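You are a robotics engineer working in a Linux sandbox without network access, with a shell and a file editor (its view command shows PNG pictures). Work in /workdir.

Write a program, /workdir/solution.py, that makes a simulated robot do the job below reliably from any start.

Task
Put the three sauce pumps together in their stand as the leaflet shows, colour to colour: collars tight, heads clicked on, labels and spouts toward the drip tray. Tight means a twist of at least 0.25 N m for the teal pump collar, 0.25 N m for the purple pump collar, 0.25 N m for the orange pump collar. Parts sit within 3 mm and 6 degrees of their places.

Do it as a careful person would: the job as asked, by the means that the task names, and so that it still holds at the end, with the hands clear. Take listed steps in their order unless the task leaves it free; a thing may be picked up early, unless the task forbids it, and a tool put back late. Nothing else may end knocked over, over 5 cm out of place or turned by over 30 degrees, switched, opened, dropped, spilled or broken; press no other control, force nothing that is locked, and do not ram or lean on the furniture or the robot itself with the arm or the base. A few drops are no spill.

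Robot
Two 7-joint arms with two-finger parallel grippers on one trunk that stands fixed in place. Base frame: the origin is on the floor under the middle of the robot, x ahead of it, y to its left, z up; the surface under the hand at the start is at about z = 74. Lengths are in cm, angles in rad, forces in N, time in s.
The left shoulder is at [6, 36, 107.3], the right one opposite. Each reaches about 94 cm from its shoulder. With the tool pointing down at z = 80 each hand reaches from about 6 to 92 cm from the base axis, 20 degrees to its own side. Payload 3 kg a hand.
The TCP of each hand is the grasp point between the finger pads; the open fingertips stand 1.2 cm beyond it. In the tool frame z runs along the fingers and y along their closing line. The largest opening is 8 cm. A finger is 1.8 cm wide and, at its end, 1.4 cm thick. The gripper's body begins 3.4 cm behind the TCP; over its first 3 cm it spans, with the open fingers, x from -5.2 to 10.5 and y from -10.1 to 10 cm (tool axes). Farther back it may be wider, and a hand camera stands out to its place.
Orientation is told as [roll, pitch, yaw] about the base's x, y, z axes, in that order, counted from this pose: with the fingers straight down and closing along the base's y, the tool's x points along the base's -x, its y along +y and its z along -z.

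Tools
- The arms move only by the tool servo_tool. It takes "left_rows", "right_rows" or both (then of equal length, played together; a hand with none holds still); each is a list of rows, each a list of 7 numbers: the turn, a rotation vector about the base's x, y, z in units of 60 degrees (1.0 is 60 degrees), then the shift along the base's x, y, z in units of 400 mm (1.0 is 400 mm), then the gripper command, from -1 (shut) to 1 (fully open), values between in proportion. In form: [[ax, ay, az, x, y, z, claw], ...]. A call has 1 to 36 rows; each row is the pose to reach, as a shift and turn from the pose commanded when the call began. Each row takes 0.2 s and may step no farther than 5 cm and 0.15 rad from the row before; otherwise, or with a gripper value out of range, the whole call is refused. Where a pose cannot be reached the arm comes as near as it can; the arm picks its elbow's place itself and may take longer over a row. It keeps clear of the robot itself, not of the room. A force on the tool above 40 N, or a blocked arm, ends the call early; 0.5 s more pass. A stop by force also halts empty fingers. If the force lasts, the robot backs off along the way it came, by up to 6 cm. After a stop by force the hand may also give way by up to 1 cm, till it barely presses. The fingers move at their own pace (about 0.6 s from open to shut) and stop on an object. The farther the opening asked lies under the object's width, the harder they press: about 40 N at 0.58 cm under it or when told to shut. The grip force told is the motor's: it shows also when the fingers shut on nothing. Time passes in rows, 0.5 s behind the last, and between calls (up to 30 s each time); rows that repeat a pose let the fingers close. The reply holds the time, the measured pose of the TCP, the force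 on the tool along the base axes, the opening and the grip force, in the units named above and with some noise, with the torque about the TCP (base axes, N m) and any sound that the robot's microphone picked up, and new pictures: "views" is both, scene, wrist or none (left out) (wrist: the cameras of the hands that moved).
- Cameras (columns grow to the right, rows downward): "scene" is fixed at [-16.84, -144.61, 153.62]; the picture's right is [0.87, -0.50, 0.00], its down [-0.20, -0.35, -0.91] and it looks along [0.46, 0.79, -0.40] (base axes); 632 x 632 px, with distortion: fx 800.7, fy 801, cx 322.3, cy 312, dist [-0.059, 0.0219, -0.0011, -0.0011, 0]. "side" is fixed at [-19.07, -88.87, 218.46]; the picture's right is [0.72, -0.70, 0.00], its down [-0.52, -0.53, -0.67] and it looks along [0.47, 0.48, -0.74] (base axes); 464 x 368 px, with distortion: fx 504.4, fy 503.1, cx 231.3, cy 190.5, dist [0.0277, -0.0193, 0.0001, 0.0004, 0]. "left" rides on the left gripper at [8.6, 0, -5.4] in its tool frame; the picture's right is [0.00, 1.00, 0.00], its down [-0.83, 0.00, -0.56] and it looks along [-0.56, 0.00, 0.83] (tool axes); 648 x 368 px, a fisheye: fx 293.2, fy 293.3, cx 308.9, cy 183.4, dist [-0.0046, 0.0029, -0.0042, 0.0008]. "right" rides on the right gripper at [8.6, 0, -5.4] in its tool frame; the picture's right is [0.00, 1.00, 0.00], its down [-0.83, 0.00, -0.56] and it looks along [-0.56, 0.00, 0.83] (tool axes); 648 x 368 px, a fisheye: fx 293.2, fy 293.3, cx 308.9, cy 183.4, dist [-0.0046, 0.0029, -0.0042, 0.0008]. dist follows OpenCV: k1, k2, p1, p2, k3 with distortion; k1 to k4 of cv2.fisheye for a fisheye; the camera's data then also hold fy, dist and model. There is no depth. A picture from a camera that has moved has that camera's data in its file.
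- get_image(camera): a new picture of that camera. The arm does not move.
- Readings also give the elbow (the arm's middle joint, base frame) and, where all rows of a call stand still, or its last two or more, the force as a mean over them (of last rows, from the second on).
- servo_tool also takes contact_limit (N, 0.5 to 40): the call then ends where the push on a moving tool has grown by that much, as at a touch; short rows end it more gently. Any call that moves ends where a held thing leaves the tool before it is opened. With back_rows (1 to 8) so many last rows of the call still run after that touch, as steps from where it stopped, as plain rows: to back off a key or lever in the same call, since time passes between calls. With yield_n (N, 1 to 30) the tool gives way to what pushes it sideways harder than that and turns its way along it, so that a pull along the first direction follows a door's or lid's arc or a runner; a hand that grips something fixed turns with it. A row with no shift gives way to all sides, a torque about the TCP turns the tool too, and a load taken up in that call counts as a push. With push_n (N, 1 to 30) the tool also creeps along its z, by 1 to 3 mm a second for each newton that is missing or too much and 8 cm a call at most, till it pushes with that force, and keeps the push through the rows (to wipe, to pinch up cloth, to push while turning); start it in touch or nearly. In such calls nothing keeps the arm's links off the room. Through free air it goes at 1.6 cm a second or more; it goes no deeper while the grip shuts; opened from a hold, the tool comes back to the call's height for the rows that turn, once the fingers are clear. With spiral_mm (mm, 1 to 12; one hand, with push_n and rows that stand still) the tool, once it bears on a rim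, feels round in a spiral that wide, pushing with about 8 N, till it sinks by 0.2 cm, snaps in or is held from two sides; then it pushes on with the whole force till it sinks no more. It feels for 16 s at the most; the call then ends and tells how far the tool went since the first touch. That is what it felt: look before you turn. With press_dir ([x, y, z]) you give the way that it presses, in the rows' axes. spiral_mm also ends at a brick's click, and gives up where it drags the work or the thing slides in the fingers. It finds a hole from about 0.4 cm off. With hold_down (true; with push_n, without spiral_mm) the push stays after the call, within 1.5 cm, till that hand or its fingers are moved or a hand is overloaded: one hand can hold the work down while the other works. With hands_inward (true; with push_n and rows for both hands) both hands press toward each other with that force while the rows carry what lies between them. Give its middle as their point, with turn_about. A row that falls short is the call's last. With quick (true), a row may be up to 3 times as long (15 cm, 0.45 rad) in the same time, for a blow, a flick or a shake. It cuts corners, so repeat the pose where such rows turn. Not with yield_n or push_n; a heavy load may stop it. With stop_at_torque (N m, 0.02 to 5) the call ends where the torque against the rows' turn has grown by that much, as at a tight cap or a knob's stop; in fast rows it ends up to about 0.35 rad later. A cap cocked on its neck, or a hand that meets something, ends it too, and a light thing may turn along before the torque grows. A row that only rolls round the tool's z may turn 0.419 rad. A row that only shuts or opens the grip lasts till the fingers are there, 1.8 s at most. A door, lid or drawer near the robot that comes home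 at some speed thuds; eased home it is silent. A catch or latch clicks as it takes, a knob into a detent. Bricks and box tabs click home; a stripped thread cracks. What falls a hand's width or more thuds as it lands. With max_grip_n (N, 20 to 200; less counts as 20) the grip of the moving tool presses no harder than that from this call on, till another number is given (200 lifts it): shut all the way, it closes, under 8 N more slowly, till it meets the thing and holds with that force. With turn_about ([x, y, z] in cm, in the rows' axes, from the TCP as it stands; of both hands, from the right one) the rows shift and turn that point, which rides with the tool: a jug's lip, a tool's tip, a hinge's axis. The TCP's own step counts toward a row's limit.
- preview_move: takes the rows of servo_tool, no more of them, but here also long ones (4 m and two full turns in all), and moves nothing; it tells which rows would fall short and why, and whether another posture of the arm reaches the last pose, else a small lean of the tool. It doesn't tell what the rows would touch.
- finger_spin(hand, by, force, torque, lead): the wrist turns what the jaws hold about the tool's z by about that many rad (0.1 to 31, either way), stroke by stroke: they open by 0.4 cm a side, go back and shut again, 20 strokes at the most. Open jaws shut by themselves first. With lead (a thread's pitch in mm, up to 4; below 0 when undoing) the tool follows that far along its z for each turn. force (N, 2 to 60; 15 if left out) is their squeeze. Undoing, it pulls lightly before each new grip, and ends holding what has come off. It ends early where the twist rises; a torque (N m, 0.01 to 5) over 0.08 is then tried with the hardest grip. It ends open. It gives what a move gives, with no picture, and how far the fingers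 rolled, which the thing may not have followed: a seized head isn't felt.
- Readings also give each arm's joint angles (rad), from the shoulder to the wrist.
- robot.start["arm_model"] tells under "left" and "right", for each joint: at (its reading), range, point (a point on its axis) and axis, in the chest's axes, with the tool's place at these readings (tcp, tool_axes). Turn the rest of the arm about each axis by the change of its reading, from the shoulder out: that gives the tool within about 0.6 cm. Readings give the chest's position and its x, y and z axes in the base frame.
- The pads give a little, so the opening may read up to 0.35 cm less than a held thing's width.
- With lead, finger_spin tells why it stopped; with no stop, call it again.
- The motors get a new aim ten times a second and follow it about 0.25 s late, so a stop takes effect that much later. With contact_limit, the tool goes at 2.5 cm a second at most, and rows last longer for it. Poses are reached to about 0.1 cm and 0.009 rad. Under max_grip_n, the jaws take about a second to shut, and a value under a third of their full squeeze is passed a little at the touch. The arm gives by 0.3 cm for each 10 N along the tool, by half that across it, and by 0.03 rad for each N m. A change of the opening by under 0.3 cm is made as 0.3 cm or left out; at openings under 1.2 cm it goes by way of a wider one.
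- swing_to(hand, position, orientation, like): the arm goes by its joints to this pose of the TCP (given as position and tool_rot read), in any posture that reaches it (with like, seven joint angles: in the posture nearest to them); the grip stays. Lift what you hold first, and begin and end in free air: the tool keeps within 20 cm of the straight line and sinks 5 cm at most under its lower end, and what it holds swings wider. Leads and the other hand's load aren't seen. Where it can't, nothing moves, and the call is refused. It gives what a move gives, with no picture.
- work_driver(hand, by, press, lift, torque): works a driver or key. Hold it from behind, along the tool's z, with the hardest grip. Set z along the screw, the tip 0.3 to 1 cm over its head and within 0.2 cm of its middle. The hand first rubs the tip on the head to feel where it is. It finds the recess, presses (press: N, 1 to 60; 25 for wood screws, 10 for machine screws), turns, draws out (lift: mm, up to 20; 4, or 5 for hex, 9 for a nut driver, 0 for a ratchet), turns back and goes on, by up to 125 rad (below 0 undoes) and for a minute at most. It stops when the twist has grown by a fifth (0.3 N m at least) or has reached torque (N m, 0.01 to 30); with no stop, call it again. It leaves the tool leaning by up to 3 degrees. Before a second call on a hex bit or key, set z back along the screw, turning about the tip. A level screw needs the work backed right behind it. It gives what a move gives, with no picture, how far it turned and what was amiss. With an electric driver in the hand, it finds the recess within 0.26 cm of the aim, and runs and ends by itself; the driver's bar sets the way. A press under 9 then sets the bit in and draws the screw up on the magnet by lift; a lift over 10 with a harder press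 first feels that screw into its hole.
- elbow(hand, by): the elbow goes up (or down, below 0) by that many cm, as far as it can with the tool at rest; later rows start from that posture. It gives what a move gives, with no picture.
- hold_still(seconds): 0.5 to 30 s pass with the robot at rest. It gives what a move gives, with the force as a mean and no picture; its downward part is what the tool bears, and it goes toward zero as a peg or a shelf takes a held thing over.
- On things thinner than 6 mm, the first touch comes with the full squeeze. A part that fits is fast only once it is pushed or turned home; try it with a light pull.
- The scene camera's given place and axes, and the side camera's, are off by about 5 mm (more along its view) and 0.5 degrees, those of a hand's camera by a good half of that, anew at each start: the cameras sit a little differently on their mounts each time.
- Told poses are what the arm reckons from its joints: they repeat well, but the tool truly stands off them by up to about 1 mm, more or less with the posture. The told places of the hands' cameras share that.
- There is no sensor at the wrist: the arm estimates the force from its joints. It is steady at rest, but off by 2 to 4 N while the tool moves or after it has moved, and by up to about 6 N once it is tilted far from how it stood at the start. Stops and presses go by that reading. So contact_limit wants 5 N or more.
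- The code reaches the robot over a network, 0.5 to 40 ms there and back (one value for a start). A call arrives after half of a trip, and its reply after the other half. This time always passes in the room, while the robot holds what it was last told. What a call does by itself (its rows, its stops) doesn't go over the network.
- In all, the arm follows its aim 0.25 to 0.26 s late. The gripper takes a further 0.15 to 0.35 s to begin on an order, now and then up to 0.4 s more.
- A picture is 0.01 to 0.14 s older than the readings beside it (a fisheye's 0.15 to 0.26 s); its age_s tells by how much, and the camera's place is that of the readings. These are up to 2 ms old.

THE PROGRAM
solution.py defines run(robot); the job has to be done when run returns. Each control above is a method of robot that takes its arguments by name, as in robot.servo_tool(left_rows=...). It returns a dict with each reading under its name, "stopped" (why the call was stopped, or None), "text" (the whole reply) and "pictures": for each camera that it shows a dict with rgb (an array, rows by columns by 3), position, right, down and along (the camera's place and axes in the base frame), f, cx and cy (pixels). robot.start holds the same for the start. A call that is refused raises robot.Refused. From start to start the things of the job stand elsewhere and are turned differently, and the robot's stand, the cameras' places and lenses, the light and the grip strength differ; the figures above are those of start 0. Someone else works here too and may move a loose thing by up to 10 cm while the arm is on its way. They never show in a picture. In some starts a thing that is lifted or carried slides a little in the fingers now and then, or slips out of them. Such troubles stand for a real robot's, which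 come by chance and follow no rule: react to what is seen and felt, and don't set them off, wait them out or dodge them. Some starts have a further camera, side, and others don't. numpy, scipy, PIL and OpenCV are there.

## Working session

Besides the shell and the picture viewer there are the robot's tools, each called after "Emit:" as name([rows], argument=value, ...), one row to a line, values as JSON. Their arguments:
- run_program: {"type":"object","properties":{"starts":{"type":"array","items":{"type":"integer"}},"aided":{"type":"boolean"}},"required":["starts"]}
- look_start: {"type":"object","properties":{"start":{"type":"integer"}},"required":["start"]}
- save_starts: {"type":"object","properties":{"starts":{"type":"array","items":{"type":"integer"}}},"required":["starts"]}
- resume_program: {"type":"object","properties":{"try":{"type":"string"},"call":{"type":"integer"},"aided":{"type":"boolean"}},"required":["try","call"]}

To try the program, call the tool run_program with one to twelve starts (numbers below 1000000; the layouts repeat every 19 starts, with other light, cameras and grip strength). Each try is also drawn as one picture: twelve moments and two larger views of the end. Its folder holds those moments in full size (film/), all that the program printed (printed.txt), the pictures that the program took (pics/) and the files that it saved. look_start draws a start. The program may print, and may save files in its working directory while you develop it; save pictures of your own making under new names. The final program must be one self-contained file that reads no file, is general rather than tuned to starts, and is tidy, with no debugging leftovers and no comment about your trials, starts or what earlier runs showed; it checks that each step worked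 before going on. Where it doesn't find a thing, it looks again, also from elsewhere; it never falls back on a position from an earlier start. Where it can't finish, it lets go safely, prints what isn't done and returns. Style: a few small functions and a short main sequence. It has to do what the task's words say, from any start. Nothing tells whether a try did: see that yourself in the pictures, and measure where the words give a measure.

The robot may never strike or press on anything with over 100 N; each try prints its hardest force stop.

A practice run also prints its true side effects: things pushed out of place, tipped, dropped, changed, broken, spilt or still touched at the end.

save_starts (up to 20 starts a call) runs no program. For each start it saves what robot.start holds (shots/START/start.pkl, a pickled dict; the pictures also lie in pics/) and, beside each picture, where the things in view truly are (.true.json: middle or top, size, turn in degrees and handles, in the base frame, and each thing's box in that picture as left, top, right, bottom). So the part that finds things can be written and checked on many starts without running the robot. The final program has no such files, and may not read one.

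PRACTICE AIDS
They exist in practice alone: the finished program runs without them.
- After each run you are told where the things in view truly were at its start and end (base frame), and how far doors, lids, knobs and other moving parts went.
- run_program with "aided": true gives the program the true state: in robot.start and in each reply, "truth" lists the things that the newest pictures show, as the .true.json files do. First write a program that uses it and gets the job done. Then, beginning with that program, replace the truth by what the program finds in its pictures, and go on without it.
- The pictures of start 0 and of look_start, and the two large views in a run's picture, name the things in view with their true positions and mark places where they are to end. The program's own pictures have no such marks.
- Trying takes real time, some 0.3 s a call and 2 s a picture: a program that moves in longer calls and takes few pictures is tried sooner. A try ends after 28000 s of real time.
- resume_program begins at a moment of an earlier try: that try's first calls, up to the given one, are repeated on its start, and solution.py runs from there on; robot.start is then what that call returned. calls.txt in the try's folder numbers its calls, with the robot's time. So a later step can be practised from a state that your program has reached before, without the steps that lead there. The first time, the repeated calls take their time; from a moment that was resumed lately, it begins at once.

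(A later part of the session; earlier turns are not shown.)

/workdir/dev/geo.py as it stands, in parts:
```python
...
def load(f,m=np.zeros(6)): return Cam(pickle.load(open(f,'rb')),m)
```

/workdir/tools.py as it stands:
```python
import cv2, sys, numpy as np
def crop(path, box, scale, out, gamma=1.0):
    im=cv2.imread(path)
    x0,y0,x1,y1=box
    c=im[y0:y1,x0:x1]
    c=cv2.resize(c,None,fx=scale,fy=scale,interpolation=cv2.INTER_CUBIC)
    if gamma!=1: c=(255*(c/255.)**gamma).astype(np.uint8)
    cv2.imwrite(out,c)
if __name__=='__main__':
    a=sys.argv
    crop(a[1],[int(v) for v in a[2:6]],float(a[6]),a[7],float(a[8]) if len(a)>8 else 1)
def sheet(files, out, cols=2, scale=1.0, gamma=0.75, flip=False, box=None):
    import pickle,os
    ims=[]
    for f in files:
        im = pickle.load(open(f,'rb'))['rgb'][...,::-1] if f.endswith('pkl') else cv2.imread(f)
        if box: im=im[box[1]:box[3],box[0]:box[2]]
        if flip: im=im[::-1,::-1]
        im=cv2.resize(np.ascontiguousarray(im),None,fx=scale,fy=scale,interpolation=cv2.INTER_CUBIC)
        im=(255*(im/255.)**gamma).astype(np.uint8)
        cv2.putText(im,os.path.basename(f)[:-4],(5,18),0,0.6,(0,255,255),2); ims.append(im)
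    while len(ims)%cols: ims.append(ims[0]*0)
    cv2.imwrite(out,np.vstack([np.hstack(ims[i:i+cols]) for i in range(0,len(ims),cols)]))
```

Emit:
run_program(starts=[19,20,23,24,27,28,29,30,31,32,33,34], aided=true)

```text
start 19: the program ran to its end; ended at 66 s after 36 calls; force stops 0; side effects: none; picture: runs/012_start19/film.png
truly, at the start (base frame, cm): teal tasting bottle middle [81.6, 28.6, 80.6], turned 94.0 degrees; teal pump tube middle [77.8, -46.8, 82.8], turned 90.0 degrees; purple tasting bottle middle [79.7, 10.5, 80.6], turned 163.0 degrees; purple pump tube middle [77.8, -31.2, 82.8], turned 90.0 degrees; orange tasting bottle middle [67.3, 24.1, 80.6], turned 100.0 degrees; orange pump tube middle [77.8, -39.0, 82.8], turned 90.0 degrees; steel drip tray middle [56.4, 25.3, 76.0], turned 111.0 degrees; teal pump collar middle [69.8, -39.0, 76.2], turned 90.0 degrees; teal pump head middle [58.9, -31.2, 76.5], turned -90.0 degrees; purple pump collar middle [67.7, -47.4, 76.2], turned 146.0 degrees; purple pump head middle [56.8, -37.5, 76.5], turned -132.0 degrees; orange pump collar middle [70.7, -32.5, 76.2], turned 126.0 degrees; orange pump head middle [59.0, -46.8, 76.5], turned -90.0 degrees; grey bottle board middle [68.1, 20.5, 74.6], turned -89.0 degrees; pump stand middle [67.0, -9.0, 75.5], turned -90.0 degrees; grey parts board middle [67.3, -39.0, 79.6], turned -90.0 degrees
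truly, at the end (base frame, cm): teal tasting bottle middle [81.6, 28.6, 80.6], turned 94.0 degrees; teal pump tube middle [77.8, -46.8, 82.8], turned 90.0 degrees; purple tasting bottle middle [79.7, 10.5, 80.6], turned 163.0 degrees; purple pump tube middle [77.8, -31.2, 82.8], turned 90.0 degrees; orange tasting bottle middle [67.3, 24.1, 80.6], turned 100.0 degrees; orange pump tube middle [77.8, -39.0, 82.8], turned 90.0 degrees; steel drip tray middle [56.4, 25.3, 76.0], turned 111.0 degrees; teal pump collar middle [69.8, -39.0, 76.2], turned 90.0 degrees; teal pump head middle [58.9, -31.2, 76.5], turned -90.0 degrees; purple pump collar middle [67.7, -47.4, 76.2], turned 146.0 degrees; purple pump head middle [56.8, -37.5, 76.5], turned -132.0 degrees; orange pump collar middle [70.7, -32.5, 76.2], turned 126.0 degrees; orange pump head middle [59.0, -46.8, 76.5], turned -90.0 degrees; grey bottle board middle [68.1, 20.5, 74.6], turned -89.0 degrees; pump stand middle [67.0, -9.0, 75.5], turned -90.0 degrees; pump leaflet middle [94.8, -7.4, 87.3], turned -90.0 degrees
L8 [0.02 0.01 0.03] 65.7 144.8

start 20: the program ran to its end; ended at 63 s after 36 calls; force stops 0; side effects: none; picture: runs/012_start20/film.png
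truly, at the start (base frame, cm): teal tasting bottle middle [79.6, 43.9, 80.6], turned -117.0 degrees; teal pump tube middle [77.8, -31.8, 82.8], turned 90.0 degrees; purple tasting bottle middle [77.0, 35.9, 80.6], turned -90.0 degrees; purple pump tube middle [77.8, -16.2, 82.8], turned 90.0 degrees; orange tasting bottle middle [67.5, 43.7, 80.6], turned 67.0 degrees; orange pump tube middle [77.8, -24.0, 82.8], turned 90.0 degrees; steel drip tray middle [53.4, 29.5, 76.0], turned -5.0 degrees; teal pump collar middle [69.8, -24.0, 76.2], turned 90.0 degrees; teal pump head middle [58.9, -16.2, 76.5], turned -90.0 degrees; purple pump collar middle [71.1, -32.3, 76.2], turned 126.0 degrees; purple pump head middle [60.9, -21.8, 76.5], turned 64.0 degrees; orange pump collar middle [72.3, -11.2, 75.9], turned 166.0 degrees; orange pump head middle [58.9, -31.8, 76.5], turned -90.0 degrees; grey parts board middle [67.3, -24.0, 79.6], turned -90.0 degrees; grey bottle board middle [67.6, 33.6, 74.6], turned -88.0 degrees; pump stand middle [67.0, 6.0, 75.5], turned -90.0 degrees
truly, at the end (base frame, cm): teal tasting bottle middle [79.6, 43.9, 80.6], turned -117.0 degrees; teal pump tube middle [77.8, -31.8, 82.8], turned 90.0 degrees; purple tasting bottle middle [77.0, 35.9, 80.6], turned -90.0 degrees; purple pump tube middle [77.8, -16.2, 82.8], turned 90.0 degrees; orange tasting bottle middle [67.5, 43.7, 80.6], turned 67.0 degrees; orange pump tube middle [77.8, -24.0, 82.8], turned 90.0 degrees; steel drip tray middle [53.4, 29.5, 76.0], turned -5.0 degrees; teal pump collar middle [69.8, -24.0, 76.2], turned 90.0 degrees; teal pump head middle [58.9, -16.2, 76.5], turned -90.0 degrees; purple pump collar middle [71.1, -32.3, 76.2], turned 126.0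 degrees; purple pump head middle [60.9, -21.8, 76.5], turned 64.0 degrees; orange pump collar middle [72.3, -11.2, 75.9], turned 166.0 degrees; orange pump head middle [58.9, -31.8, 76.5], turned -90.0 degrees; grey bottle board middle [67.6, 33.6, 74.6], turned -88.0 degrees; pump stand middle [67.0, 6.0, 75.5], turned -90.0 degrees; pump leaflet middle [94.9, 6.9, 87.3], turned -90.0 degrees
L8 [ 0.01 -0.07  0.05] 63.2 138.4

start 23: the program ran to its end; ended at 63 s after 36 calls; force stops 0; side effects: none; picture: runs/012_start23/film.png
truly, at the start (base frame, cm): teal tasting bottle middle [69.9, 23.2, 80.6], turned 144.0 degrees; teal pump tube middle [77.8, -36.8, 82.8], turned 90.0 degrees; purple tasting bottle middle [79.7, 40.2, 80.6], turned -90.0 degrees; purple pump tube middle [77.8, -21.2, 82.8], turned 90.0 degrees; orange tasting bottle middle [67.1, 42.7, 80.6], turned 35.0 degrees; orange pump tube middle [77.8, -29.0, 82.8], turned 90.0 degrees; steel drip tray middle [52.3, 26.6, 75.9], turned 100.0 degrees; teal pump collar middle [71.5, -20.0, 76.2], turned 107.0 degrees; teal pump head middle [65.5, -42.0, 76.5], turned 0.0 degrees; purple pump collar middle [72.6, -35.0, 76.2], turned 110.0 degrees; purple pump head middle [60.3, -28.2, 76.5], turned 170.0 degrees; orange pump collar middle [64.6, -16.3, 76.0], turned -95.0 degrees; orange pump head middle [58.9, -36.8, 76.5], turned -90.0 degrees; pump stand middle [67.0, 1.0, 75.5], turned -90.0 degrees; grey parts board middle [67.3, -29.0, 79.6], turned -90.0 degrees; grey bottle board middle [67.3, 31.0, 74.6], turned -90.0 degrees
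truly, at the end (base frame, cm): teal tasting bottle middle [69.9, 23.2, 80.6], turned 144.0 degrees; teal pump tube middle [77.8, -36.8, 82.8], turned 90.0 degrees; purple tasting bottle middle [79.7, 40.2, 80.6], turned -90.0 degrees; purple pump tube middle [77.8, -21.2, 82.8], turned 90.0 degrees; orange tasting bottle middle [67.1, 42.7, 80.6], turned 35.0 degrees; orange pump tube middle [77.8, -29.0, 82.8], turned 90.0 degrees; steel drip tray middle [52.3, 26.6, 75.9], turned 100.0 degrees; teal pump collar middle [71.5, -20.0, 76.2], turned 107.0 degrees; teal pump head middle [65.5, -42.0, 76.5], turned 0.0 degrees; purple pump collar middle [72.6, -35.0, 76.2], turned 110.0 degrees; purple pump head middle [60.3, -28.2, 76.5], turned 170.0 degrees; orange pump collar middle [64.6, -16.3, 76.0], turned -95.0 degrees; orange pump head middle [58.9, -36.8, 76.5], turned -90.0 degrees; grey bottle board middle [67.3, 31.0, 74.6], turned -90.0 degrees; pump stand middle [67.0, 1.0, 75.5], turned -90.0 degrees; pump leaflet middle [93.5, 3.8, 87.3], turned -91.0 degrees
L8 [ 0.03 -0.01 -0.03] 62.8 120.0

start 24: the program ran to its end; ended at 63 s after 36 calls; force stops 0; side effects: none; picture: runs/012_start24/film.png
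truly, at the start (base frame, cm): teal tasting bottle middle [79.2, 29.3, 80.6], turned 157.0 degrees; teal pump tube middle [77.8, -41.8, 82.8], turned 90.0 degrees; purple tasting bottle middle [65.8, 18.8, 80.6], turned -163.0 degrees; purple pump tube middle [77.8, -26.2, 82.8], turned 90.0 degrees; orange tasting bottle middle [76.0, 17.2, 80.6], turned 174.0 degrees; orange pump tube middle [77.8, -34.0, 82.8], turned 90.0 degrees; steel drip tray middle [58.2, 30.5, 76.0], turned 88.0 degrees; teal pump collar middle [69.8, -34.0, 76.2], turned 90.0 degrees; teal pump head middle [58.9, -26.2, 76.5], turned -90.0 degrees; purple pump collar middle [68.0, -43.7, 76.2], turned 176.0 degrees; purple pump head middle [59.5, -34.0, 76.5], turned 116.0 degrees; orange pump collar middle [66.6, -22.1, 76.2], turned -166.0 degrees; orange pump head middle [70.3, -27.8, 76.5], turned 87.0 degrees; grey parts board middle [67.3, -34.0, 79.6], turned -90.0 degrees; grey bottle board middle [67.3, 26.0, 74.6], turned -90.0 degrees; pump stand middle [67.0, -4.0, 75.5], turned -90.0 degrees
truly, at the end (base frame, cm): teal tasting bottle middle [79.2, 29.3, 80.6], turned 157.0 degrees; teal pump tube middle [77.8, -41.8, 82.8], turned 90.0 degrees; purple tasting bottle middle [65.8, 18.8, 80.6], turned -163.0 degrees; purple pump tube middle [77.8, -26.2, 82.8], turned 90.0 degrees; orange tasting bottle middle [76.0, 17.2, 80.6], turned 174.0 degrees; orange pump tube middle [77.8, -34.0, 82.8], turned 90.0 degrees; steel drip tray middle [58.2, 30.5, 76.0], turned 88.0 degrees; teal pump collar middle [69.8, -34.0, 76.2], turned 90.0 degrees; teal pump head middle [58.9, -26.2, 76.5], turned -90.0 degrees; purple pump collar middle [68.0, -43.7, 76.2], turned 176.0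 degrees; purple pump head middle [59.5, -34.0, 76.5], turned 116.0 degrees; orange pump collar middle [66.6, -22.1, 76.2], turned -166.0 degrees; orange pump head middle [70.3, -27.8, 76.5], turned 87.0 degrees; grey bottle board middle [67.3, 26.0, 74.6], turned -90.0 degrees; pump stand middle [67.0, -4.0, 75.5], turned -90.0 degrees; pump leaflet middle [94.8, -8.4, 87.3], turned -90.0 degrees
L8 [-0.11  0.01  0.  ] 63.1 120.1

start 27: the program ran to its end; ended at 62 s after 36 calls; force stops 0; side effects: none; picture: runs/012_start27/film.png
truly, at the start (base frame, cm): teal tasting bottle middle [69.1, 26.8, 80.6], turned -171.0 degrees; teal pump tube middle [77.8, -31.8, 82.8], turned 90.0 degrees; purple tasting bottle middle [77.4, 26.5, 80.6], turned 174.0 degrees; purple pump tube middle [77.8, -16.2, 82.8], turned 90.0 degrees; orange tasting bottle middle [68.9, 45.4, 80.6], turned 77.0 degrees; orange pump tube middle [77.8, -24.0, 82.8], turned 90.0 degrees; steel drip tray middle [53.7, 34.0, 76.0], turned 75.0 degrees; teal pump collar middle [68.2, -19.6, 76.2], turned 54.0 degrees; teal pump head middle [60.9, -14.2, 76.5], turned -11.0 degrees; purple pump collar middle [66.9, -32.2, 76.2], turned -123.0 degrees; purple pump head middle [58.9, -24.0, 76.5], turned -90.0 degrees; orange pump collar middle [68.1, -11.3, 75.9], turned 130.0 degrees; orange pump head middle [58.9, -31.8, 76.5], turned -90.0 degrees; grey parts board middle [67.3, -24.0, 79.6], turned -90.0 degrees; grey bottle board middle [67.5, 35.8, 74.6], turned -94.0 degrees; pump stand middle [67.0, 6.0, 75.5], turned -90.0 degrees
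truly, at the end (base frame, cm): teal tasting bottle middle [69.1, 26.8, 80.6], turned -171.0 degrees; teal pump tube middle [77.8, -31.8, 82.8], turned 90.0 degrees; purple tasting bottle middle [77.4, 26.5, 80.6], turned 174.0 degrees; purple pump tube middle [77.8, -16.2, 82.8], turned 90.0 degrees; orange tasting bottle middle [68.9, 45.4, 80.6], turned 77.0 degrees; orange pump tube middle [77.8, -24.0, 82.8], turned 90.0 degrees; steel drip tray middle [53.7, 34.0, 76.0], turned 75.0 degrees; teal pump collar middle [68.2, -19.6, 76.2], turned 54.0 degrees; teal pump head middle [60.9, -14.2, 76.5], turned -11.0 degrees; purple pump collar middle [66.9, -32.2, 76.2], turned -123.0 degrees; purple pump head middle [58.9, -24.0, 76.5], turned -90.0 degrees; orange pump collar middle [68.1, -11.3, 75.9], turned 130.0 degrees; orange pump head middle [58.9, -31.8, 76.5], turned -90.0 degrees; grey bottle board middle [67.5, 35.8, 74.6], turned -94.0 degrees; pump stand middle [67.0, 6.0, 75.5], turned -90.0 degrees; pump leaflet middle [94.7, 10.2, 87.3], turned -89.0 degrees
L8 [-0.01  0.01  0.01] 61.9 99.6

start 28: the program ran to its end; ended at 63 s after 36 calls; force stops 0; side effects: none; picture: runs/012_start28/film.png
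truly, at the start (base frame, cm): teal tasting bottle middle [72.3, 32.4, 80.6], turned -116.0 degrees; teal pump tube middle [77.9, -32.4, 82.8], turned 90.0 degrees; purple tasting bottle middle [67.2, 46.3, 80.6], turned 81.0 degrees; purple pump tube middle [77.8, -16.8, 82.8], turned 90.0 degrees; orange tasting bottle middle [76.9, 44.6, 80.6], turned -179.0 degrees; orange pump tube middle [77.9, -24.6, 82.8], turned 90.0 degrees; steel drip tray middle [55.5, 34.9, 76.0], turned -117.0 degrees; teal pump collar middle [67.5, -28.7, 76.2], turned -122.0 degrees; teal pump head middle [63.6, -11.9, 75.3], turned 87.0 degrees; purple pump collar middle [71.2, -35.1, 76.2], turned -102.0 degrees; purple pump head middle [59.0, -24.7, 76.5], turned -90.0 degrees; orange pump collar middle [69.8, -16.9, 76.2], turned 90.0 degrees; orange pump head middle [59.0, -32.5, 76.5], turned -90.0 degrees; grey parts board middle [67.4, -24.7, 79.6], turned -90.0 degrees; grey bottle board middle [67.3, 36.0, 74.6], turned -90.0 degrees; pump stand middle [67.0, 6.0, 75.5], turned -90.0 degrees
truly, at the end (base frame, cm): teal tasting bottle middle [72.3, 32.4, 80.6], turned -116.0 degrees; teal pump tube middle [77.9, -32.4, 82.8], turned 90.0 degrees; purple tasting bottle middle [67.2, 46.3, 80.6], turned 81.0 degrees; purple pump tube middle [77.8, -16.8, 82.8], turned 90.0 degrees; orange tasting bottle middle [76.9, 44.6, 80.6], turned -179.0 degrees; orange pump tube middle [77.9, -24.6, 82.8], turned 90.0 degrees; steel drip tray middle [55.5, 34.9, 76.0], turned -117.0 degrees; teal pump collar middle [67.5, -28.7, 76.2], turned -122.0 degrees; teal pump head middle [63.6, -11.9, 75.3], turned 87.0 degrees; purple pump collar middle [71.2, -35.1, 76.2], turned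 -102.0 degrees; purple pump head middle [59.0, -24.7, 76.5], turned -90.0 degrees; orange pump collar middle [69.8, -16.9, 76.2], turned 90.0 degrees; orange pump head middle [59.0, -32.5, 76.5], turned -90.0 degrees; grey bottle board middle [67.3, 36.0, 74.6], turned -90.0 degrees; pump stand middle [67.0, 6.0, 75.5], turned -90.0 degrees; pump leaflet middle [94.3, 7.3, 87.3], turned -92.0 degrees
L8 [ 0.04 -0.04 -0.06] 62.5 121.0

start 29: the program ran to its end; ended at 62 s after 36 calls; force stops 0; side effects: none; picture: runs/012_start29/film.png
truly, at the start (base frame, cm): teal tasting bottle middle [80.5, 42.2, 80.6], turned -102.0 degrees; teal pump tube middle [83.0, -36.9, 82.8], turned 92.0 degrees; purple tasting bottle middle [79.4, 25.0, 80.6], turned 2.0 degrees; purple pump tube middle [82.5, -21.3, 82.8], turned 92.0 degrees; orange tasting bottle middle [71.3, 40.8, 80.6], turned -170.0 degrees; orange pump tube middle [82.8, -29.1, 82.8], turned 92.0 degrees; steel drip tray middle [63.7, 35.5, 76.0], turned -83.0 degrees; teal pump collar middle [74.8, -31.2, 76.2], turned -59.0 degrees; teal pump head middle [67.3, -21.7, 76.5], turned -147.0 degrees; purple pump collar middle [72.2, -38.3, 76.2], turned 100.0 degrees; purple pump head middle [63.9, -29.7, 76.5], turned -88.0 degrees; orange pump collar middle [74.2, -16.3, 75.8], turned 134.0 degrees; orange pump head middle [64.2, -37.5, 76.5], turned -88.0 degrees; grey bottle board middle [72.6, 31.8, 74.6], turned -87.0 degrees; grey parts board middle [72.3, -29.5, 79.6], turned -88.0 degrees; pump stand middle [72.0, 1.0, 75.5], turned -90.0 degrees
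truly, at the end (base frame, cm): teal tasting bottle middle [80.5, 42.2, 80.6], turned -102.0 degrees; teal pump tube middle [83.0, -36.9, 82.8], turned 92.0 degrees; purple tasting bottle middle [79.4, 25.0, 80.6], turned 2.0 degrees; purple pump tube middle [82.5, -21.3, 82.8], turned 92.0 degrees; orange tasting bottle middle [71.3, 40.8, 80.6], turned -170.0 degrees; orange pump tube middle [82.8, -29.1, 82.8], turned 92.0 degrees; steel drip tray middle [63.7, 35.5, 76.0], turned -83.0 degrees; teal pump collar middle [74.8, -31.2, 76.2], turned -59.0 degrees; teal pump head middle [67.3, -21.7, 76.5], turned -147.0 degrees; purple pump collar middle [72.2, -38.3, 76.2], turned 100.0 degrees; purple pump head middle [63.9, -29.7, 76.5], turned -88.0 degrees; orange pump collar middle [74.2, -16.3, 75.8], turned 134.0 degrees; orange pump head middle [64.2, -37.5, 76.5], turned -88.0 degrees; grey bottle board middle [72.6, 31.8, 74.6], turned -87.0 degrees; pump stand middle [72.0, 1.0, 75.5], turned -90.0 degrees; pump leaflet middle [99.3, 1.0, 87.3], turned -90.0 degrees
   NOTE ['right hand out of reach, approached as far as the arm can: row 13 (row 13: the arm is stretched; short by 0.9 cm and 0.105 rad)']
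R2 [-0.45 -0.64 -0.13] 10.0 21.8
L8 [0.01 0.03 0.07] 62.1 119.8

start 30: the program ran to its end; ended at 63 s after 36 calls; force stops 0; side effects: none; picture: runs/012_start30/film.png
truly, at the start (base frame, cm): teal tasting bottle middle [75.8, 27.0, 80.6], turned -92.0 degrees; teal pump tube middle [82.8, -41.8, 82.8], turned 90.0 degrees; purple tasting bottle middle [66.9, 14.6, 80.6], turned -22.0 degrees; purple pump tube middle [82.8, -26.2, 82.8], turned 90.0 degrees; orange tasting bottle middle [85.9, 25.0, 80.6], turned 84.0 degrees; orange pump tube middle [82.8, -34.0, 82.8], turned 90.0 degrees; steel drip tray middle [58.0, 25.7, 76.0], turned 88.0 degrees; teal pump collar middle [74.8, -34.0, 76.2], turned 90.0 degrees; teal pump head middle [65.2, -25.9, 76.5], turned -73.0 degrees; purple pump collar middle [72.0, -42.5, 76.2], turned 31.0 degrees; purple pump head middle [63.9, -34.0, 76.5], turned -90.0 degrees; orange pump collar middle [73.8, -25.9, 76.2], turned 169.0 degrees; orange pump head middle [64.0, -41.8, 76.5], turned -90.0 degrees; grey parts board middle [72.3, -34.0, 79.6], turned -90.0 degrees; grey bottle board middle [72.3, 26.0, 74.6], turned -90.0 degrees; pump stand middle [72.0, -4.0, 75.5], turned -90.0 degrees
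truly, at the end (base frame, cm): teal tasting bottle middle [75.8, 27.0, 80.6], turned -92.0 degrees; teal pump tube middle [82.8, -41.8, 82.8], turned 90.0 degrees; purple tasting bottle middle [66.9, 14.6, 80.6], turned -22.0 degrees; purple pump tube middle [82.8, -26.2, 82.8], turned 90.0 degrees; orange tasting bottle middle [85.9, 25.0, 80.6], turned 84.0 degrees; orange pump tube middle [82.8, -34.0, 82.8], turned 90.0 degrees; steel drip tray middle [58.0, 25.7, 76.0], turned 88.0 degrees; teal pump collar middle [74.8, -34.0, 76.2], turned 90.0 degrees; teal pump head middle [65.2, -25.9, 76.5], turned -73.0 degrees; purple pump collar middle [72.0, -42.5, 76.2], turned 31.0 degrees; purple pump head middle [63.9, -34.0, 76.5], turned -90.0 degrees; orange pump collar middle [73.8, -25.9, 76.2], turned 169.0 degrees; orange pump head middle [64.0, -41.8, 76.5], turned -90.0 degrees; grey bottle board middle [72.3, 26.0, 74.6], turned -90.0 degrees; pump stand middle [72.0, -4.0, 75.5], turned -90.0 degrees; pump leaflet middle [98.1, -7.2, 87.3], turned -90.0 degrees
   NOTE ['right hand out of reach, approached as far as the arm can: row 13 (row 13: the arm is stretched; short by 0.7 cm and 0.07 rad)']
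R2 [-0.36 -0.45 -0.05] 10.1 21.2
L8 [0.01 0.01 0.05] 63.3 103.7

start 31: the program ran to its end; ended at 63 s after 36 calls; force stops 0; side effects: none; picture: runs/012_start31/film.png
truly, at the start (base frame, cm): teal tasting bottle middle [74.5, 41.7, 80.6], turned 78.0 degrees; teal pump tube middle [77.8, -36.8, 82.8], turned 90.0 degrees; purple tasting bottle middle [76.8, 30.3, 80.6], turned -52.0 degrees; purple pump tube middle [77.8, -21.2, 82.8], turned 90.0 degrees; orange tasting bottle middle [64.3, 41.4, 80.6], turned -170.0 degrees; orange pump tube middle [77.8, -29.0, 82.8], turned 90.0 degrees; steel drip tray middle [53.6, 30.3, 76.0], turned -6.0 degrees; teal pump collar middle [72.7, -27.8, 76.2], turned -177.0 degrees; teal pump head middle [58.9, -21.2, 76.5], turned -90.0 degrees; purple pump collar middle [68.3, -41.7, 75.9], turned 159.0 degrees; purple pump head middle [59.1, -29.3, 76.5], turned 167.0 degrees; orange pump collar middle [63.1, -15.9, 75.8], turned -99.0 degrees; orange pump head middle [58.9, -36.8, 76.5], turned -90.0 degrees; grey bottle board middle [68.0, 31.2, 74.6], turned -91.0 degrees; grey parts board middle [67.3, -29.0, 79.6], turned -90.0 degrees; pump stand middle [67.0, 1.0, 75.5], turned -90.0 degrees
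truly, at the end (base frame, cm): teal tasting bottle middle [74.5, 41.7, 80.6], turned 78.0 degrees; teal pump tube middle [77.8, -36.8, 82.8], turned 90.0 degrees; purple tasting bottle middle [76.8, 30.3, 80.6], turned -52.0 degrees; purple pump tube middle [77.8, -21.2, 82.8], turned 90.0 degrees; orange tasting bottle middle [64.3, 41.4, 80.6], turned -170.0 degrees; orange pump tube middle [77.8, -29.0, 82.8], turned 90.0 degrees; steel drip tray middle [53.6, 30.3, 76.0], turned -6.0 degrees; teal pump collar middle [72.7, -27.8, 76.2], turned -177.0 degrees; teal pump head middle [58.9, -21.2, 76.5], turned -90.0 degrees; purple pump collar middle [68.3, -41.7, 75.9], turned 159.0 degrees; purple pump head middle [59.1, -29.3, 76.5], turned 167.0 degrees; orange pump collar middle [63.1, -15.9, 75.8], turned -99.0 degrees; orange pump head middle [58.9, -36.8, 76.5], turned -90.0 degrees; grey bottle board middle [68.0, 31.2, 74.6], turned -91.0 degrees; pump stand middle [67.0, 1.0, 75.5], turned -90.0 degrees; pump leaflet middle [94.3, 1.0, 87.3], turned -90.0 degrees
L8 [0.02 0.02 0.05] 62.8 105.7

start 32: the program ran to its end; ended at 63 s after 36 calls; force stops 0; side effects: none; picture: runs/012_start32/film.png
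truly, at the start (base frame, cm): teal tasting bottle middle [79.4, 33.4, 80.6], turned 58.0 degrees; teal pump tube middle [77.8, -36.8, 82.8], turned 90.0 degrees; purple tasting bottle middle [67.9, 18.3, 80.6], turned -87.0 degrees; purple pump tube middle [77.8, -21.2, 82.8], turned 90.0 degrees; orange tasting bottle middle [70.8, 35.7, 80.6], turned 58.0 degrees; orange pump tube middle [77.8, -29.0, 82.8], turned 90.0 degrees; steel drip tray middle [52.9, 33.2, 76.0], turned 63.0 degrees; teal pump collar middle [71.6, -29.9, 76.2], turned 23.0 degrees; teal pump head middle [58.9, -21.2, 76.5], turned -90.0 degrees; purple pump collar middle [72.2, -37.3, 76.2], turned 134.0 degrees; purple pump head middle [58.9, -29.0, 76.5], turned -90.0 degrees; orange pump collar middle [67.5, -16.0, 75.8], turned -169.0 degrees; orange pump head middle [61.2, -36.9, 76.5], turned -62.0 degrees; grey parts board middle [67.3, -29.0, 79.6], turned -90.0 degrees; grey bottle board middle [67.2, 30.0, 74.6], turned -88.0 degrees; pump stand middle [67.0, 1.0, 75.5], turned -90.0 degrees
truly, at the end (base frame, cm): teal tasting bottle middle [79.4, 33.4, 80.6], turned 58.0 degrees; teal pump tube middle [77.8, -36.8, 82.8], turned 90.0 degrees; purple tasting bottle middle [67.9, 18.3, 80.6], turned -87.0 degrees; purple pump tube middle [77.8, -21.2, 82.8], turned 90.0 degrees; orange tasting bottle middle [70.8, 35.7, 80.6], turned 58.0 degrees; orange pump tube middle [77.8, -29.0, 82.8], turned 90.0 degrees; steel drip tray middle [52.9, 33.2, 76.0], turned 63.0 degrees; teal pump collar middle [71.6, -29.9, 76.2], turned 23.0 degrees; teal pump head middle [58.9, -21.2, 76.5], turned -90.0 degrees; purple pump collar middle [72.2, -37.3, 76.2], turned 134.0 degrees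; purple pump head middle [58.9, -29.0, 76.5], turned -90.0 degrees; orange pump collar middle [67.5, -16.0, 75.8], turned -169.0 degrees; orange pump head middle [61.2, -36.9, 76.5], turned -62.0 degrees; grey bottle board middle [67.2, 30.0, 74.6], turned -88.0 degrees; pump stand middle [67.0, 1.0, 75.5], turned -90.0 degrees; pump leaflet middle [93.9, 0.8, 87.3], turned -90.0 degrees
L8 [0.02 0.03 0.07] 63.2 136.4

start 33: the program ran to its end; ended at 65 s after 36 calls; force stops 0; side effects: none; picture: runs/012_start33/film.png
truly, at the start (base frame, cm): teal tasting bottle middle [69.2, 28.6, 80.6], turned -105.0 degrees; teal pump tube middle [77.8, -46.8, 82.8], turned 90.0 degrees; purple tasting bottle middle [79.1, 12.0, 80.6], turned -122.0 degrees; purple pump tube middle [77.8, -31.2, 82.8], turned 90.0 degrees; orange tasting bottle middle [80.9, 29.7, 80.6], turned -96.0 degrees; orange pump tube middle [77.8, -39.0, 82.8], turned 90.0 degrees; steel drip tray middle [53.8, 18.9, 76.0], turned -146.0 degrees; teal pump collar middle [71.9, -39.7, 76.2], turned -80.0 degrees; teal pump head middle [58.9, -31.2, 76.5], turned -90.0 degrees; purple pump collar middle [66.8, -50.1, 76.2], turned -161.0 degrees; purple pump head middle [59.5, -39.9, 76.5], turned -134.0 degrees; orange pump collar middle [67.2, -28.6, 76.2], turned -34.0 degrees; orange pump head middle [59.0, -46.8, 76.5], turned -90.0 degrees; grey parts board middle [67.3, -39.0, 79.6], turned -90.0 degrees
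truly, at the end (base frame, cm): teal tasting bottle middle [69.2, 28.6, 80.6], turned -105.0 degrees; teal pump tube middle [77.8, -46.8, 82.8], turned 90.0 degrees; purple tasting bottle middle [79.1, 12.0, 80.6], turned -122.0 degrees; purple pump tube middle [77.8, -31.2, 82.8], turned 90.0 degrees; orange tasting bottle middle [80.9, 29.7, 80.6], turned -96.0 degrees; orange pump tube middle [77.8, -39.0, 82.8], turned 90.0 degrees; steel drip tray middle [53.8, 18.9, 76.0], turned -146.0 degrees; teal pump collar middle [71.9, -39.7, 76.2], turned -80.0 degrees; teal pump head middle [58.9, -31.2, 76.5], turned -90.0 degrees; purple pump collar middle [66.8, -50.1, 76.2], turned -161.0 degrees; purple pump head middle [59.5, -39.9, 76.5], turned -134.0 degrees; orange pump collar middle [67.2, -28.6, 76.2], turned -34.0 degrees; orange pump head middle [59.0, -46.8, 76.5], turned -90.0 degrees; grey bottle board middle [67.6, 22.1, 74.6], turned -87.0 degrees; pump stand middle [67.0, -9.0, 75.5], turned -90.0 degrees; checked tea towel middle [96.2, 30.8, 75.9], its own corners [[96.2, 17.9, 74.2], [100.8, 26.3, 74.1], [87.5, 41.8, 75.0], [94.2, 34.4, 77.7]], 21% lying open
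L8 [ 0.05 -0.02  0.01] 64.7 143.0

start 34: the program ran to its end; ended at 66 s after 36 calls; force stops 0; side effects: none; picture: runs/012_start34/film.png
truly, at the start (base frame, cm): teal tasting bottle middle [68.8, 37.4, 80.6], turned 120.0 degrees; teal pump tube middle [77.8, -31.8, 82.8], turned 90.0 degrees; purple tasting bottle middle [76.5, 27.5, 80.6], turned -162.0 degrees; purple pump tube middle [77.8, -16.2, 82.8], turned 90.0 degrees; orange tasting bottle middle [71.1, 46.9, 80.6], turned -135.0 degrees; orange pump tube middle [77.8, -24.0, 82.8], turned 90.0 degrees; steel drip tray middle [54.8, 37.5, 76.0], turned 103.0 degrees; teal pump collar middle [65.7, -22.2, 76.2], turned -65.0 degrees; teal pump head middle [60.7, -13.2, 76.5], turned -84.0 degrees; purple pump collar middle [69.8, -31.8, 76.2], turned 90.0 degrees; purple pump head middle [59.6, -20.3, 76.5], turned -176.0 degrees; orange pump collar middle [69.2, -13.0, 76.2], turned -99.0 degrees; orange pump head middle [61.6, -37.3, 76.5], turned -33.0 degrees; pump stand middle [67.0, 6.0, 75.5], turned -90.0 degrees; grey bottle board middle [67.3, 36.0, 74.6], turned -90.0 degrees; grey parts board middle [67.3, -24.0, 79.6], turned -90.0 degrees
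truly, at the end (base frame, cm): teal tasting bottle middle [68.8, 37.4, 80.6], turned 120.0 degrees; teal pump tube middle [77.8, -31.8, 82.8], turned 90.0 degrees; purple tasting bottle middle [76.5, 27.5, 80.6], turned -162.0 degrees; purple pump tube middle [77.8, -16.2, 82.8], turned 90.0 degrees; orange tasting bottle middle [71.1, 46.9, 80.6], turned -135.0 degrees; orange pump tube middle [77.8, -24.0, 82.8], turned 90.0 degrees; steel drip tray middle [54.8, 37.5, 76.0], turned 103.0 degrees; teal pump collar middle [65.7, -22.2, 76.2], turned -65.0 degrees; teal pump head middle [60.7, -13.2, 76.5], turned -84.0 degrees; purple pump collar middle [69.8, -31.8, 76.2], turned 90.0 degrees; purple pump head middle [59.6, -20.3, 76.5], turned -176.0 degrees; orange pump collar middle [69.2, -13.0, 76.2], turned -99.0 degrees; orange pump head middle [61.6, -37.3, 76.5], turned -33.0 degrees; grey bottle board middle [67.3, 36.0, 74.6], turned -90.0 degrees; pump stand middle [67.0, 6.0, 75.5], turned -90.0 degrees; pump leaflet middle [93.6, 8.0, 87.3], turned -91.0 degrees
L8 [ 0.02 -0.03  0.05] 65.7 106.8
```

Emit:
run_program(starts=[35,36,37], aided=true)

```text
start 35: the program ran to its end; ended at 64 s after 36 calls; force stops 0; side effects: none; picture: runs/013_start35/film.png
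truly, at the start (base frame, cm): teal tasting bottle middle [80.5, 37.5, 80.6], turned 160.0 degrees; teal pump tube middle [77.4, -29.2, 82.8], turned 88.0 degrees; purple tasting bottle middle [70.7, 37.2, 80.6], turned 91.0 degrees; purple pump tube middle [78.0, -13.6, 82.8], turned 88.0 degrees; orange tasting bottle middle [73.1, 47.2, 80.6], turned 12.0 degrees; orange pump tube middle [77.7, -21.4, 82.8], turned 88.0 degrees; steel drip tray middle [53.8, 32.3, 76.0], turned -107.0 degrees; teal pump collar middle [66.6, -22.2, 76.2], turned -97.0 degrees; teal pump head middle [62.3, -11.5, 76.5], turned -91.0 degrees; purple pump collar middle [69.8, -34.3, 75.8], turned 104.0 degrees; purple pump head middle [58.8, -20.7, 76.5], turned -92.0 degrees; orange pump collar middle [70.4, -11.4, 76.2], turned -44.0 degrees; orange pump head middle [62.5, -31.3, 76.5], turned -40.0 degrees; grey bottle board middle [67.9, 36.1, 74.6], turned -87.0 degrees; pump stand middle [67.0, 6.0, 75.5], turned -90.0 degrees; grey parts board middle [67.2, -21.0, 79.6], turned -92.0 degrees
truly, at the end (base frame, cm): teal tasting bottle middle [80.5, 37.5, 80.6], turned 160.0 degrees; teal pump tube middle [77.4, -29.2, 82.8], turned 88.0 degrees; purple tasting bottle middle [70.7, 37.2, 80.6], turned 91.0 degrees; purple pump tube middle [78.0, -13.6, 82.8], turned 88.0 degrees; orange tasting bottle middle [73.1, 47.2, 80.6], turned 12.0 degrees; orange pump tube middle [77.7, -21.4, 82.8], turned 88.0 degrees; steel drip tray middle [53.8, 32.3, 76.0], turned -107.0 degrees; teal pump collar middle [66.6, -22.2, 76.2], turned -97.0 degrees; teal pump head middle [62.3, -11.5, 76.5], turned -91.0 degrees; purple pump collar middle [69.8, -34.3, 75.8], turned 104.0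 degrees; purple pump head middle [58.8, -20.7, 76.5], turned -92.0 degrees; orange pump collar middle [70.4, -11.4, 76.2], turned -44.0 degrees; orange pump head middle [62.5, -31.3, 76.5], turned -40.0 degrees; grey bottle board middle [67.9, 36.1, 74.6], turned -87.0 degrees; pump stand middle [67.0, 6.0, 75.5], turned -90.0 degrees; pump leaflet middle [94.3, 6.0, 87.3], turned -90.0 degrees
L8 [-0.   -0.01  0.01] 63.8 91.0

start 36: the program ran to its end; ended at 64 s after 36 calls; force stops 0; side effects: none; picture: runs/013_start36/film.png
truly, at the start (base frame, cm): teal tasting bottle middle [79.6, 42.0, 80.6], turned -123.0 degrees; teal pump tube middle [77.8, -31.8, 82.8], turned 90.0 degrees; purple tasting bottle middle [69.0, 31.5, 80.6], turned -142.0 degrees; purple pump tube middle [77.8, -16.2, 82.8], turned 90.0 degrees; orange tasting bottle middle [81.2, 32.7, 80.6], turned -114.0 degrees; orange pump tube middle [77.8, -24.0, 82.8], turned 90.0 degrees; steel drip tray middle [61.1, 39.0, 76.0], turned 82.0 degrees; teal pump collar middle [69.1, -22.6, 76.2], turned 44.0 degrees; teal pump head middle [58.9, -16.2, 76.5], turned -90.0 degrees; purple pump collar middle [67.8, -31.7, 76.2], turned 8.0 degrees; purple pump head middle [58.9, -24.0, 76.5], turned -90.0 degrees; orange pump collar middle [71.3, -13.5, 76.2], turned 87.0 degrees; orange pump head middle [58.9, -31.8, 76.5], turned -90.0 degrees; grey parts board middle [67.3, -24.0, 79.6], turned -90.0 degrees; grey bottle board middle [67.0, 36.4, 74.6], turned -93.0 degrees; green staff t-shirt middle [93.5, -31.4, 78.6], its own corners (two of the hem, then the upper outer ends) [[83.6, -27.1, 74.2], [86.8, -29.0, 74.1], [83.7, -35.3, 77.1], [83.9, -34.0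, 74.4]], the middle of its top edge [99.3, -33.5, 81.8], 12% lying open
truly, at the end (base frame, cm): teal tasting bottle middle [79.6, 42.0, 80.6], turned -123.0 degrees; teal pump tube middle [77.8, -31.8, 82.8], turned 90.0 degrees; purple tasting bottle middle [69.0, 31.5, 80.6], turned -142.0 degrees; purple pump tube middle [77.8, -16.2, 82.8], turned 90.0 degrees; orange tasting bottle middle [81.2, 32.7, 80.6], turned -114.0 degrees; orange pump tube middle [77.8, -24.0, 82.8], turned 90.0 degrees; steel drip tray middle [61.1, 39.0, 76.0], turned 82.0 degrees; teal pump collar middle [69.1, -22.6, 76.2], turned 44.0 degrees; teal pump head middle [58.9, -16.2, 76.5], turned -90.0 degrees; purple pump collar middle [67.8, -31.7, 76.2], turned 8.0 degrees; purple pump head middle [58.9, -24.0, 76.5], turned -90.0 degrees; orange pump collar middle [71.3, -13.5, 76.2], turned 87.0 degrees; orange pump head middle [58.9, -31.8, 76.5], turned -90.0 degrees; pump stand middle [67.0, 6.0, 75.5], turned -90.0 degrees; pump leaflet middle [94.2, 6.0, 87.3], turned -92.0 degrees; grey bottle board middle [67.0, 36.4, 74.6], turned -93.0 degrees
L8 [-0.07 -0.01 -0.04] 63.5 88.6

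start 37: the program ran to its end; ended at 62 s after 36 calls; force stops 0; side effects: none; picture: runs/013_start37/film.png
truly, at the start (base frame, cm): teal tasting bottle middle [79.4, 33.3, 80.6], turned 146.0 degrees; teal pump tube middle [77.8, -31.8, 82.8], turned 90.0 degrees; purple tasting bottle middle [65.1, 26.2, 80.6], turned -117.0 degrees; purple pump tube middle [77.8, -16.2, 82.8], turned 90.0 degrees; orange tasting bottle middle [79.3, 42.6, 80.6], turned 177.0 degrees; orange pump tube middle [77.8, -24.0, 82.8], turned 90.0 degrees; steel drip tray middle [57.4, 38.6, 76.0], turned 86.0 degrees; teal pump collar middle [69.8, -24.0, 76.2], turned 90.0 degrees; teal pump head middle [58.9, -16.2, 76.5], turned -90.0 degrees; purple pump collar middle [69.8, -31.8, 76.2], turned 90.0 degrees; purple pump head middle [58.9, -24.0, 76.5], turned -90.0 degrees; orange pump collar middle [68.5, -14.6, 76.2], turned 162.0 degrees; orange pump head middle [58.9, -31.8, 76.5], turned -90.0 degrees; grey parts board middle [67.3, -24.0, 79.6], turned -90.0 degrees; grey bottle board middle [68.0, 34.8, 74.6], turned -91.0 degrees; pump stand middle [67.0, 6.0, 75.5], turned -90.0 degrees
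truly, at the end (base frame, cm): teal tasting bottle middle [79.4, 33.3, 80.6], turned 146.0 degrees; teal pump tube middle [77.8, -31.8, 82.8], turned 90.0 degrees; purple tasting bottle middle [65.1, 26.2, 80.6], turned -117.0 degrees; purple pump tube middle [77.8, -16.2, 82.8], turned 90.0 degrees; orange tasting bottle middle [79.3, 42.6, 80.6], turned 177.0 degrees; orange pump tube middle [77.8, -24.0, 82.8], turned 90.0 degrees; steel drip tray middle [57.4, 38.6, 76.0], turned 86.0 degrees; teal pump collar middle [69.8, -24.0, 76.2], turned 90.0 degrees; teal pump head middle [58.9, -16.2, 76.5], turned -90.0 degrees; purple pump collar middle [69.8, -31.8, 76.2], turned 90.0 degrees; purple pump head middle [58.9, -24.0, 76.5], turned -90.0 degrees; orange pump collar middle [68.5, -14.6, 76.2], turned 162.0 degrees; orange pump head middle [58.9, -31.8, 76.5], turned -90.0 degrees; grey bottle board middle [68.0, 34.8, 74.6], turned -91.0 degrees; pump stand middle [67.0, 6.0, 75.5], turned -90.0 degrees; pump leaflet middle [95.0, 3.0, 87.3], turned -89.0 degrees
L8 [-0.01 -0.06 -0.05] 61.7 88.0
```

```bash
cd /workdir && mkdir -p data && for d in runs/01[123]_start*; do s=${d##*start}; cp $d/survey.pkl data/survey$((s%19)).pkl; done; ls data | wc -l; df -h /workdir | tail -1; cat >> tools.py <<'E'
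def tile(ims,out,cols=3,scale=1.0,gamma=0.8,names=None):
    o=[]
    for k,im in enumerate(ims):
        im=np.ascontiguousarray(im[...,::-1]) if im.ndim==3 else cv2.cvtColor(im,cv2.COLOR_GRAY2BGR)
        if scale!=1: im=cv2.resize(im,None,fx=scale,fy=scale,interpolation=cv2.INTER_CUBIC if scale>1 else cv2.INTER_AREA)
        im=(255*(im/255.)**gamma).astype(np.uint8)
        if names: cv2.putText(im,str(names[k]),(5,16),0,0.5,(0,255,255),1)
        o.append(im)
    h=max(i.shape[0] for i in o); w=max(i.shape[1] for i in o)
    o=[np.pad(i,((0,h-i.shape[0]+2),(0,w-i.shape[1]+2),(0,0))) for i in o]
    while len(o)%cols: o.append(o[0]*0)
    cv2.imwrite(out,np.vstack([np.hstack(o[i:i+cols]) for i in range(0,len(o),cols)]))
E
python - <<'E'
from tools import *
import pickle
P=pickle.load(open('data/survey7.pkl','rb'))
tile([p['rgb'][::-1,::-1] for p in P[8:]],'tmp/a.png',3,1,0.8,[p['tag'] for p in P[8:]])
P=pickle.load(open('data/survey6.pkl','rb'))
tile([p['rgb'][::-1,::-1] for p in P[:8]],'tmp/b.png',3,1,0.8,[p['tag'] for p in P[:8]])
E
```

```text
19
/dev/vda        252G  2.3G   79G   3% /
```

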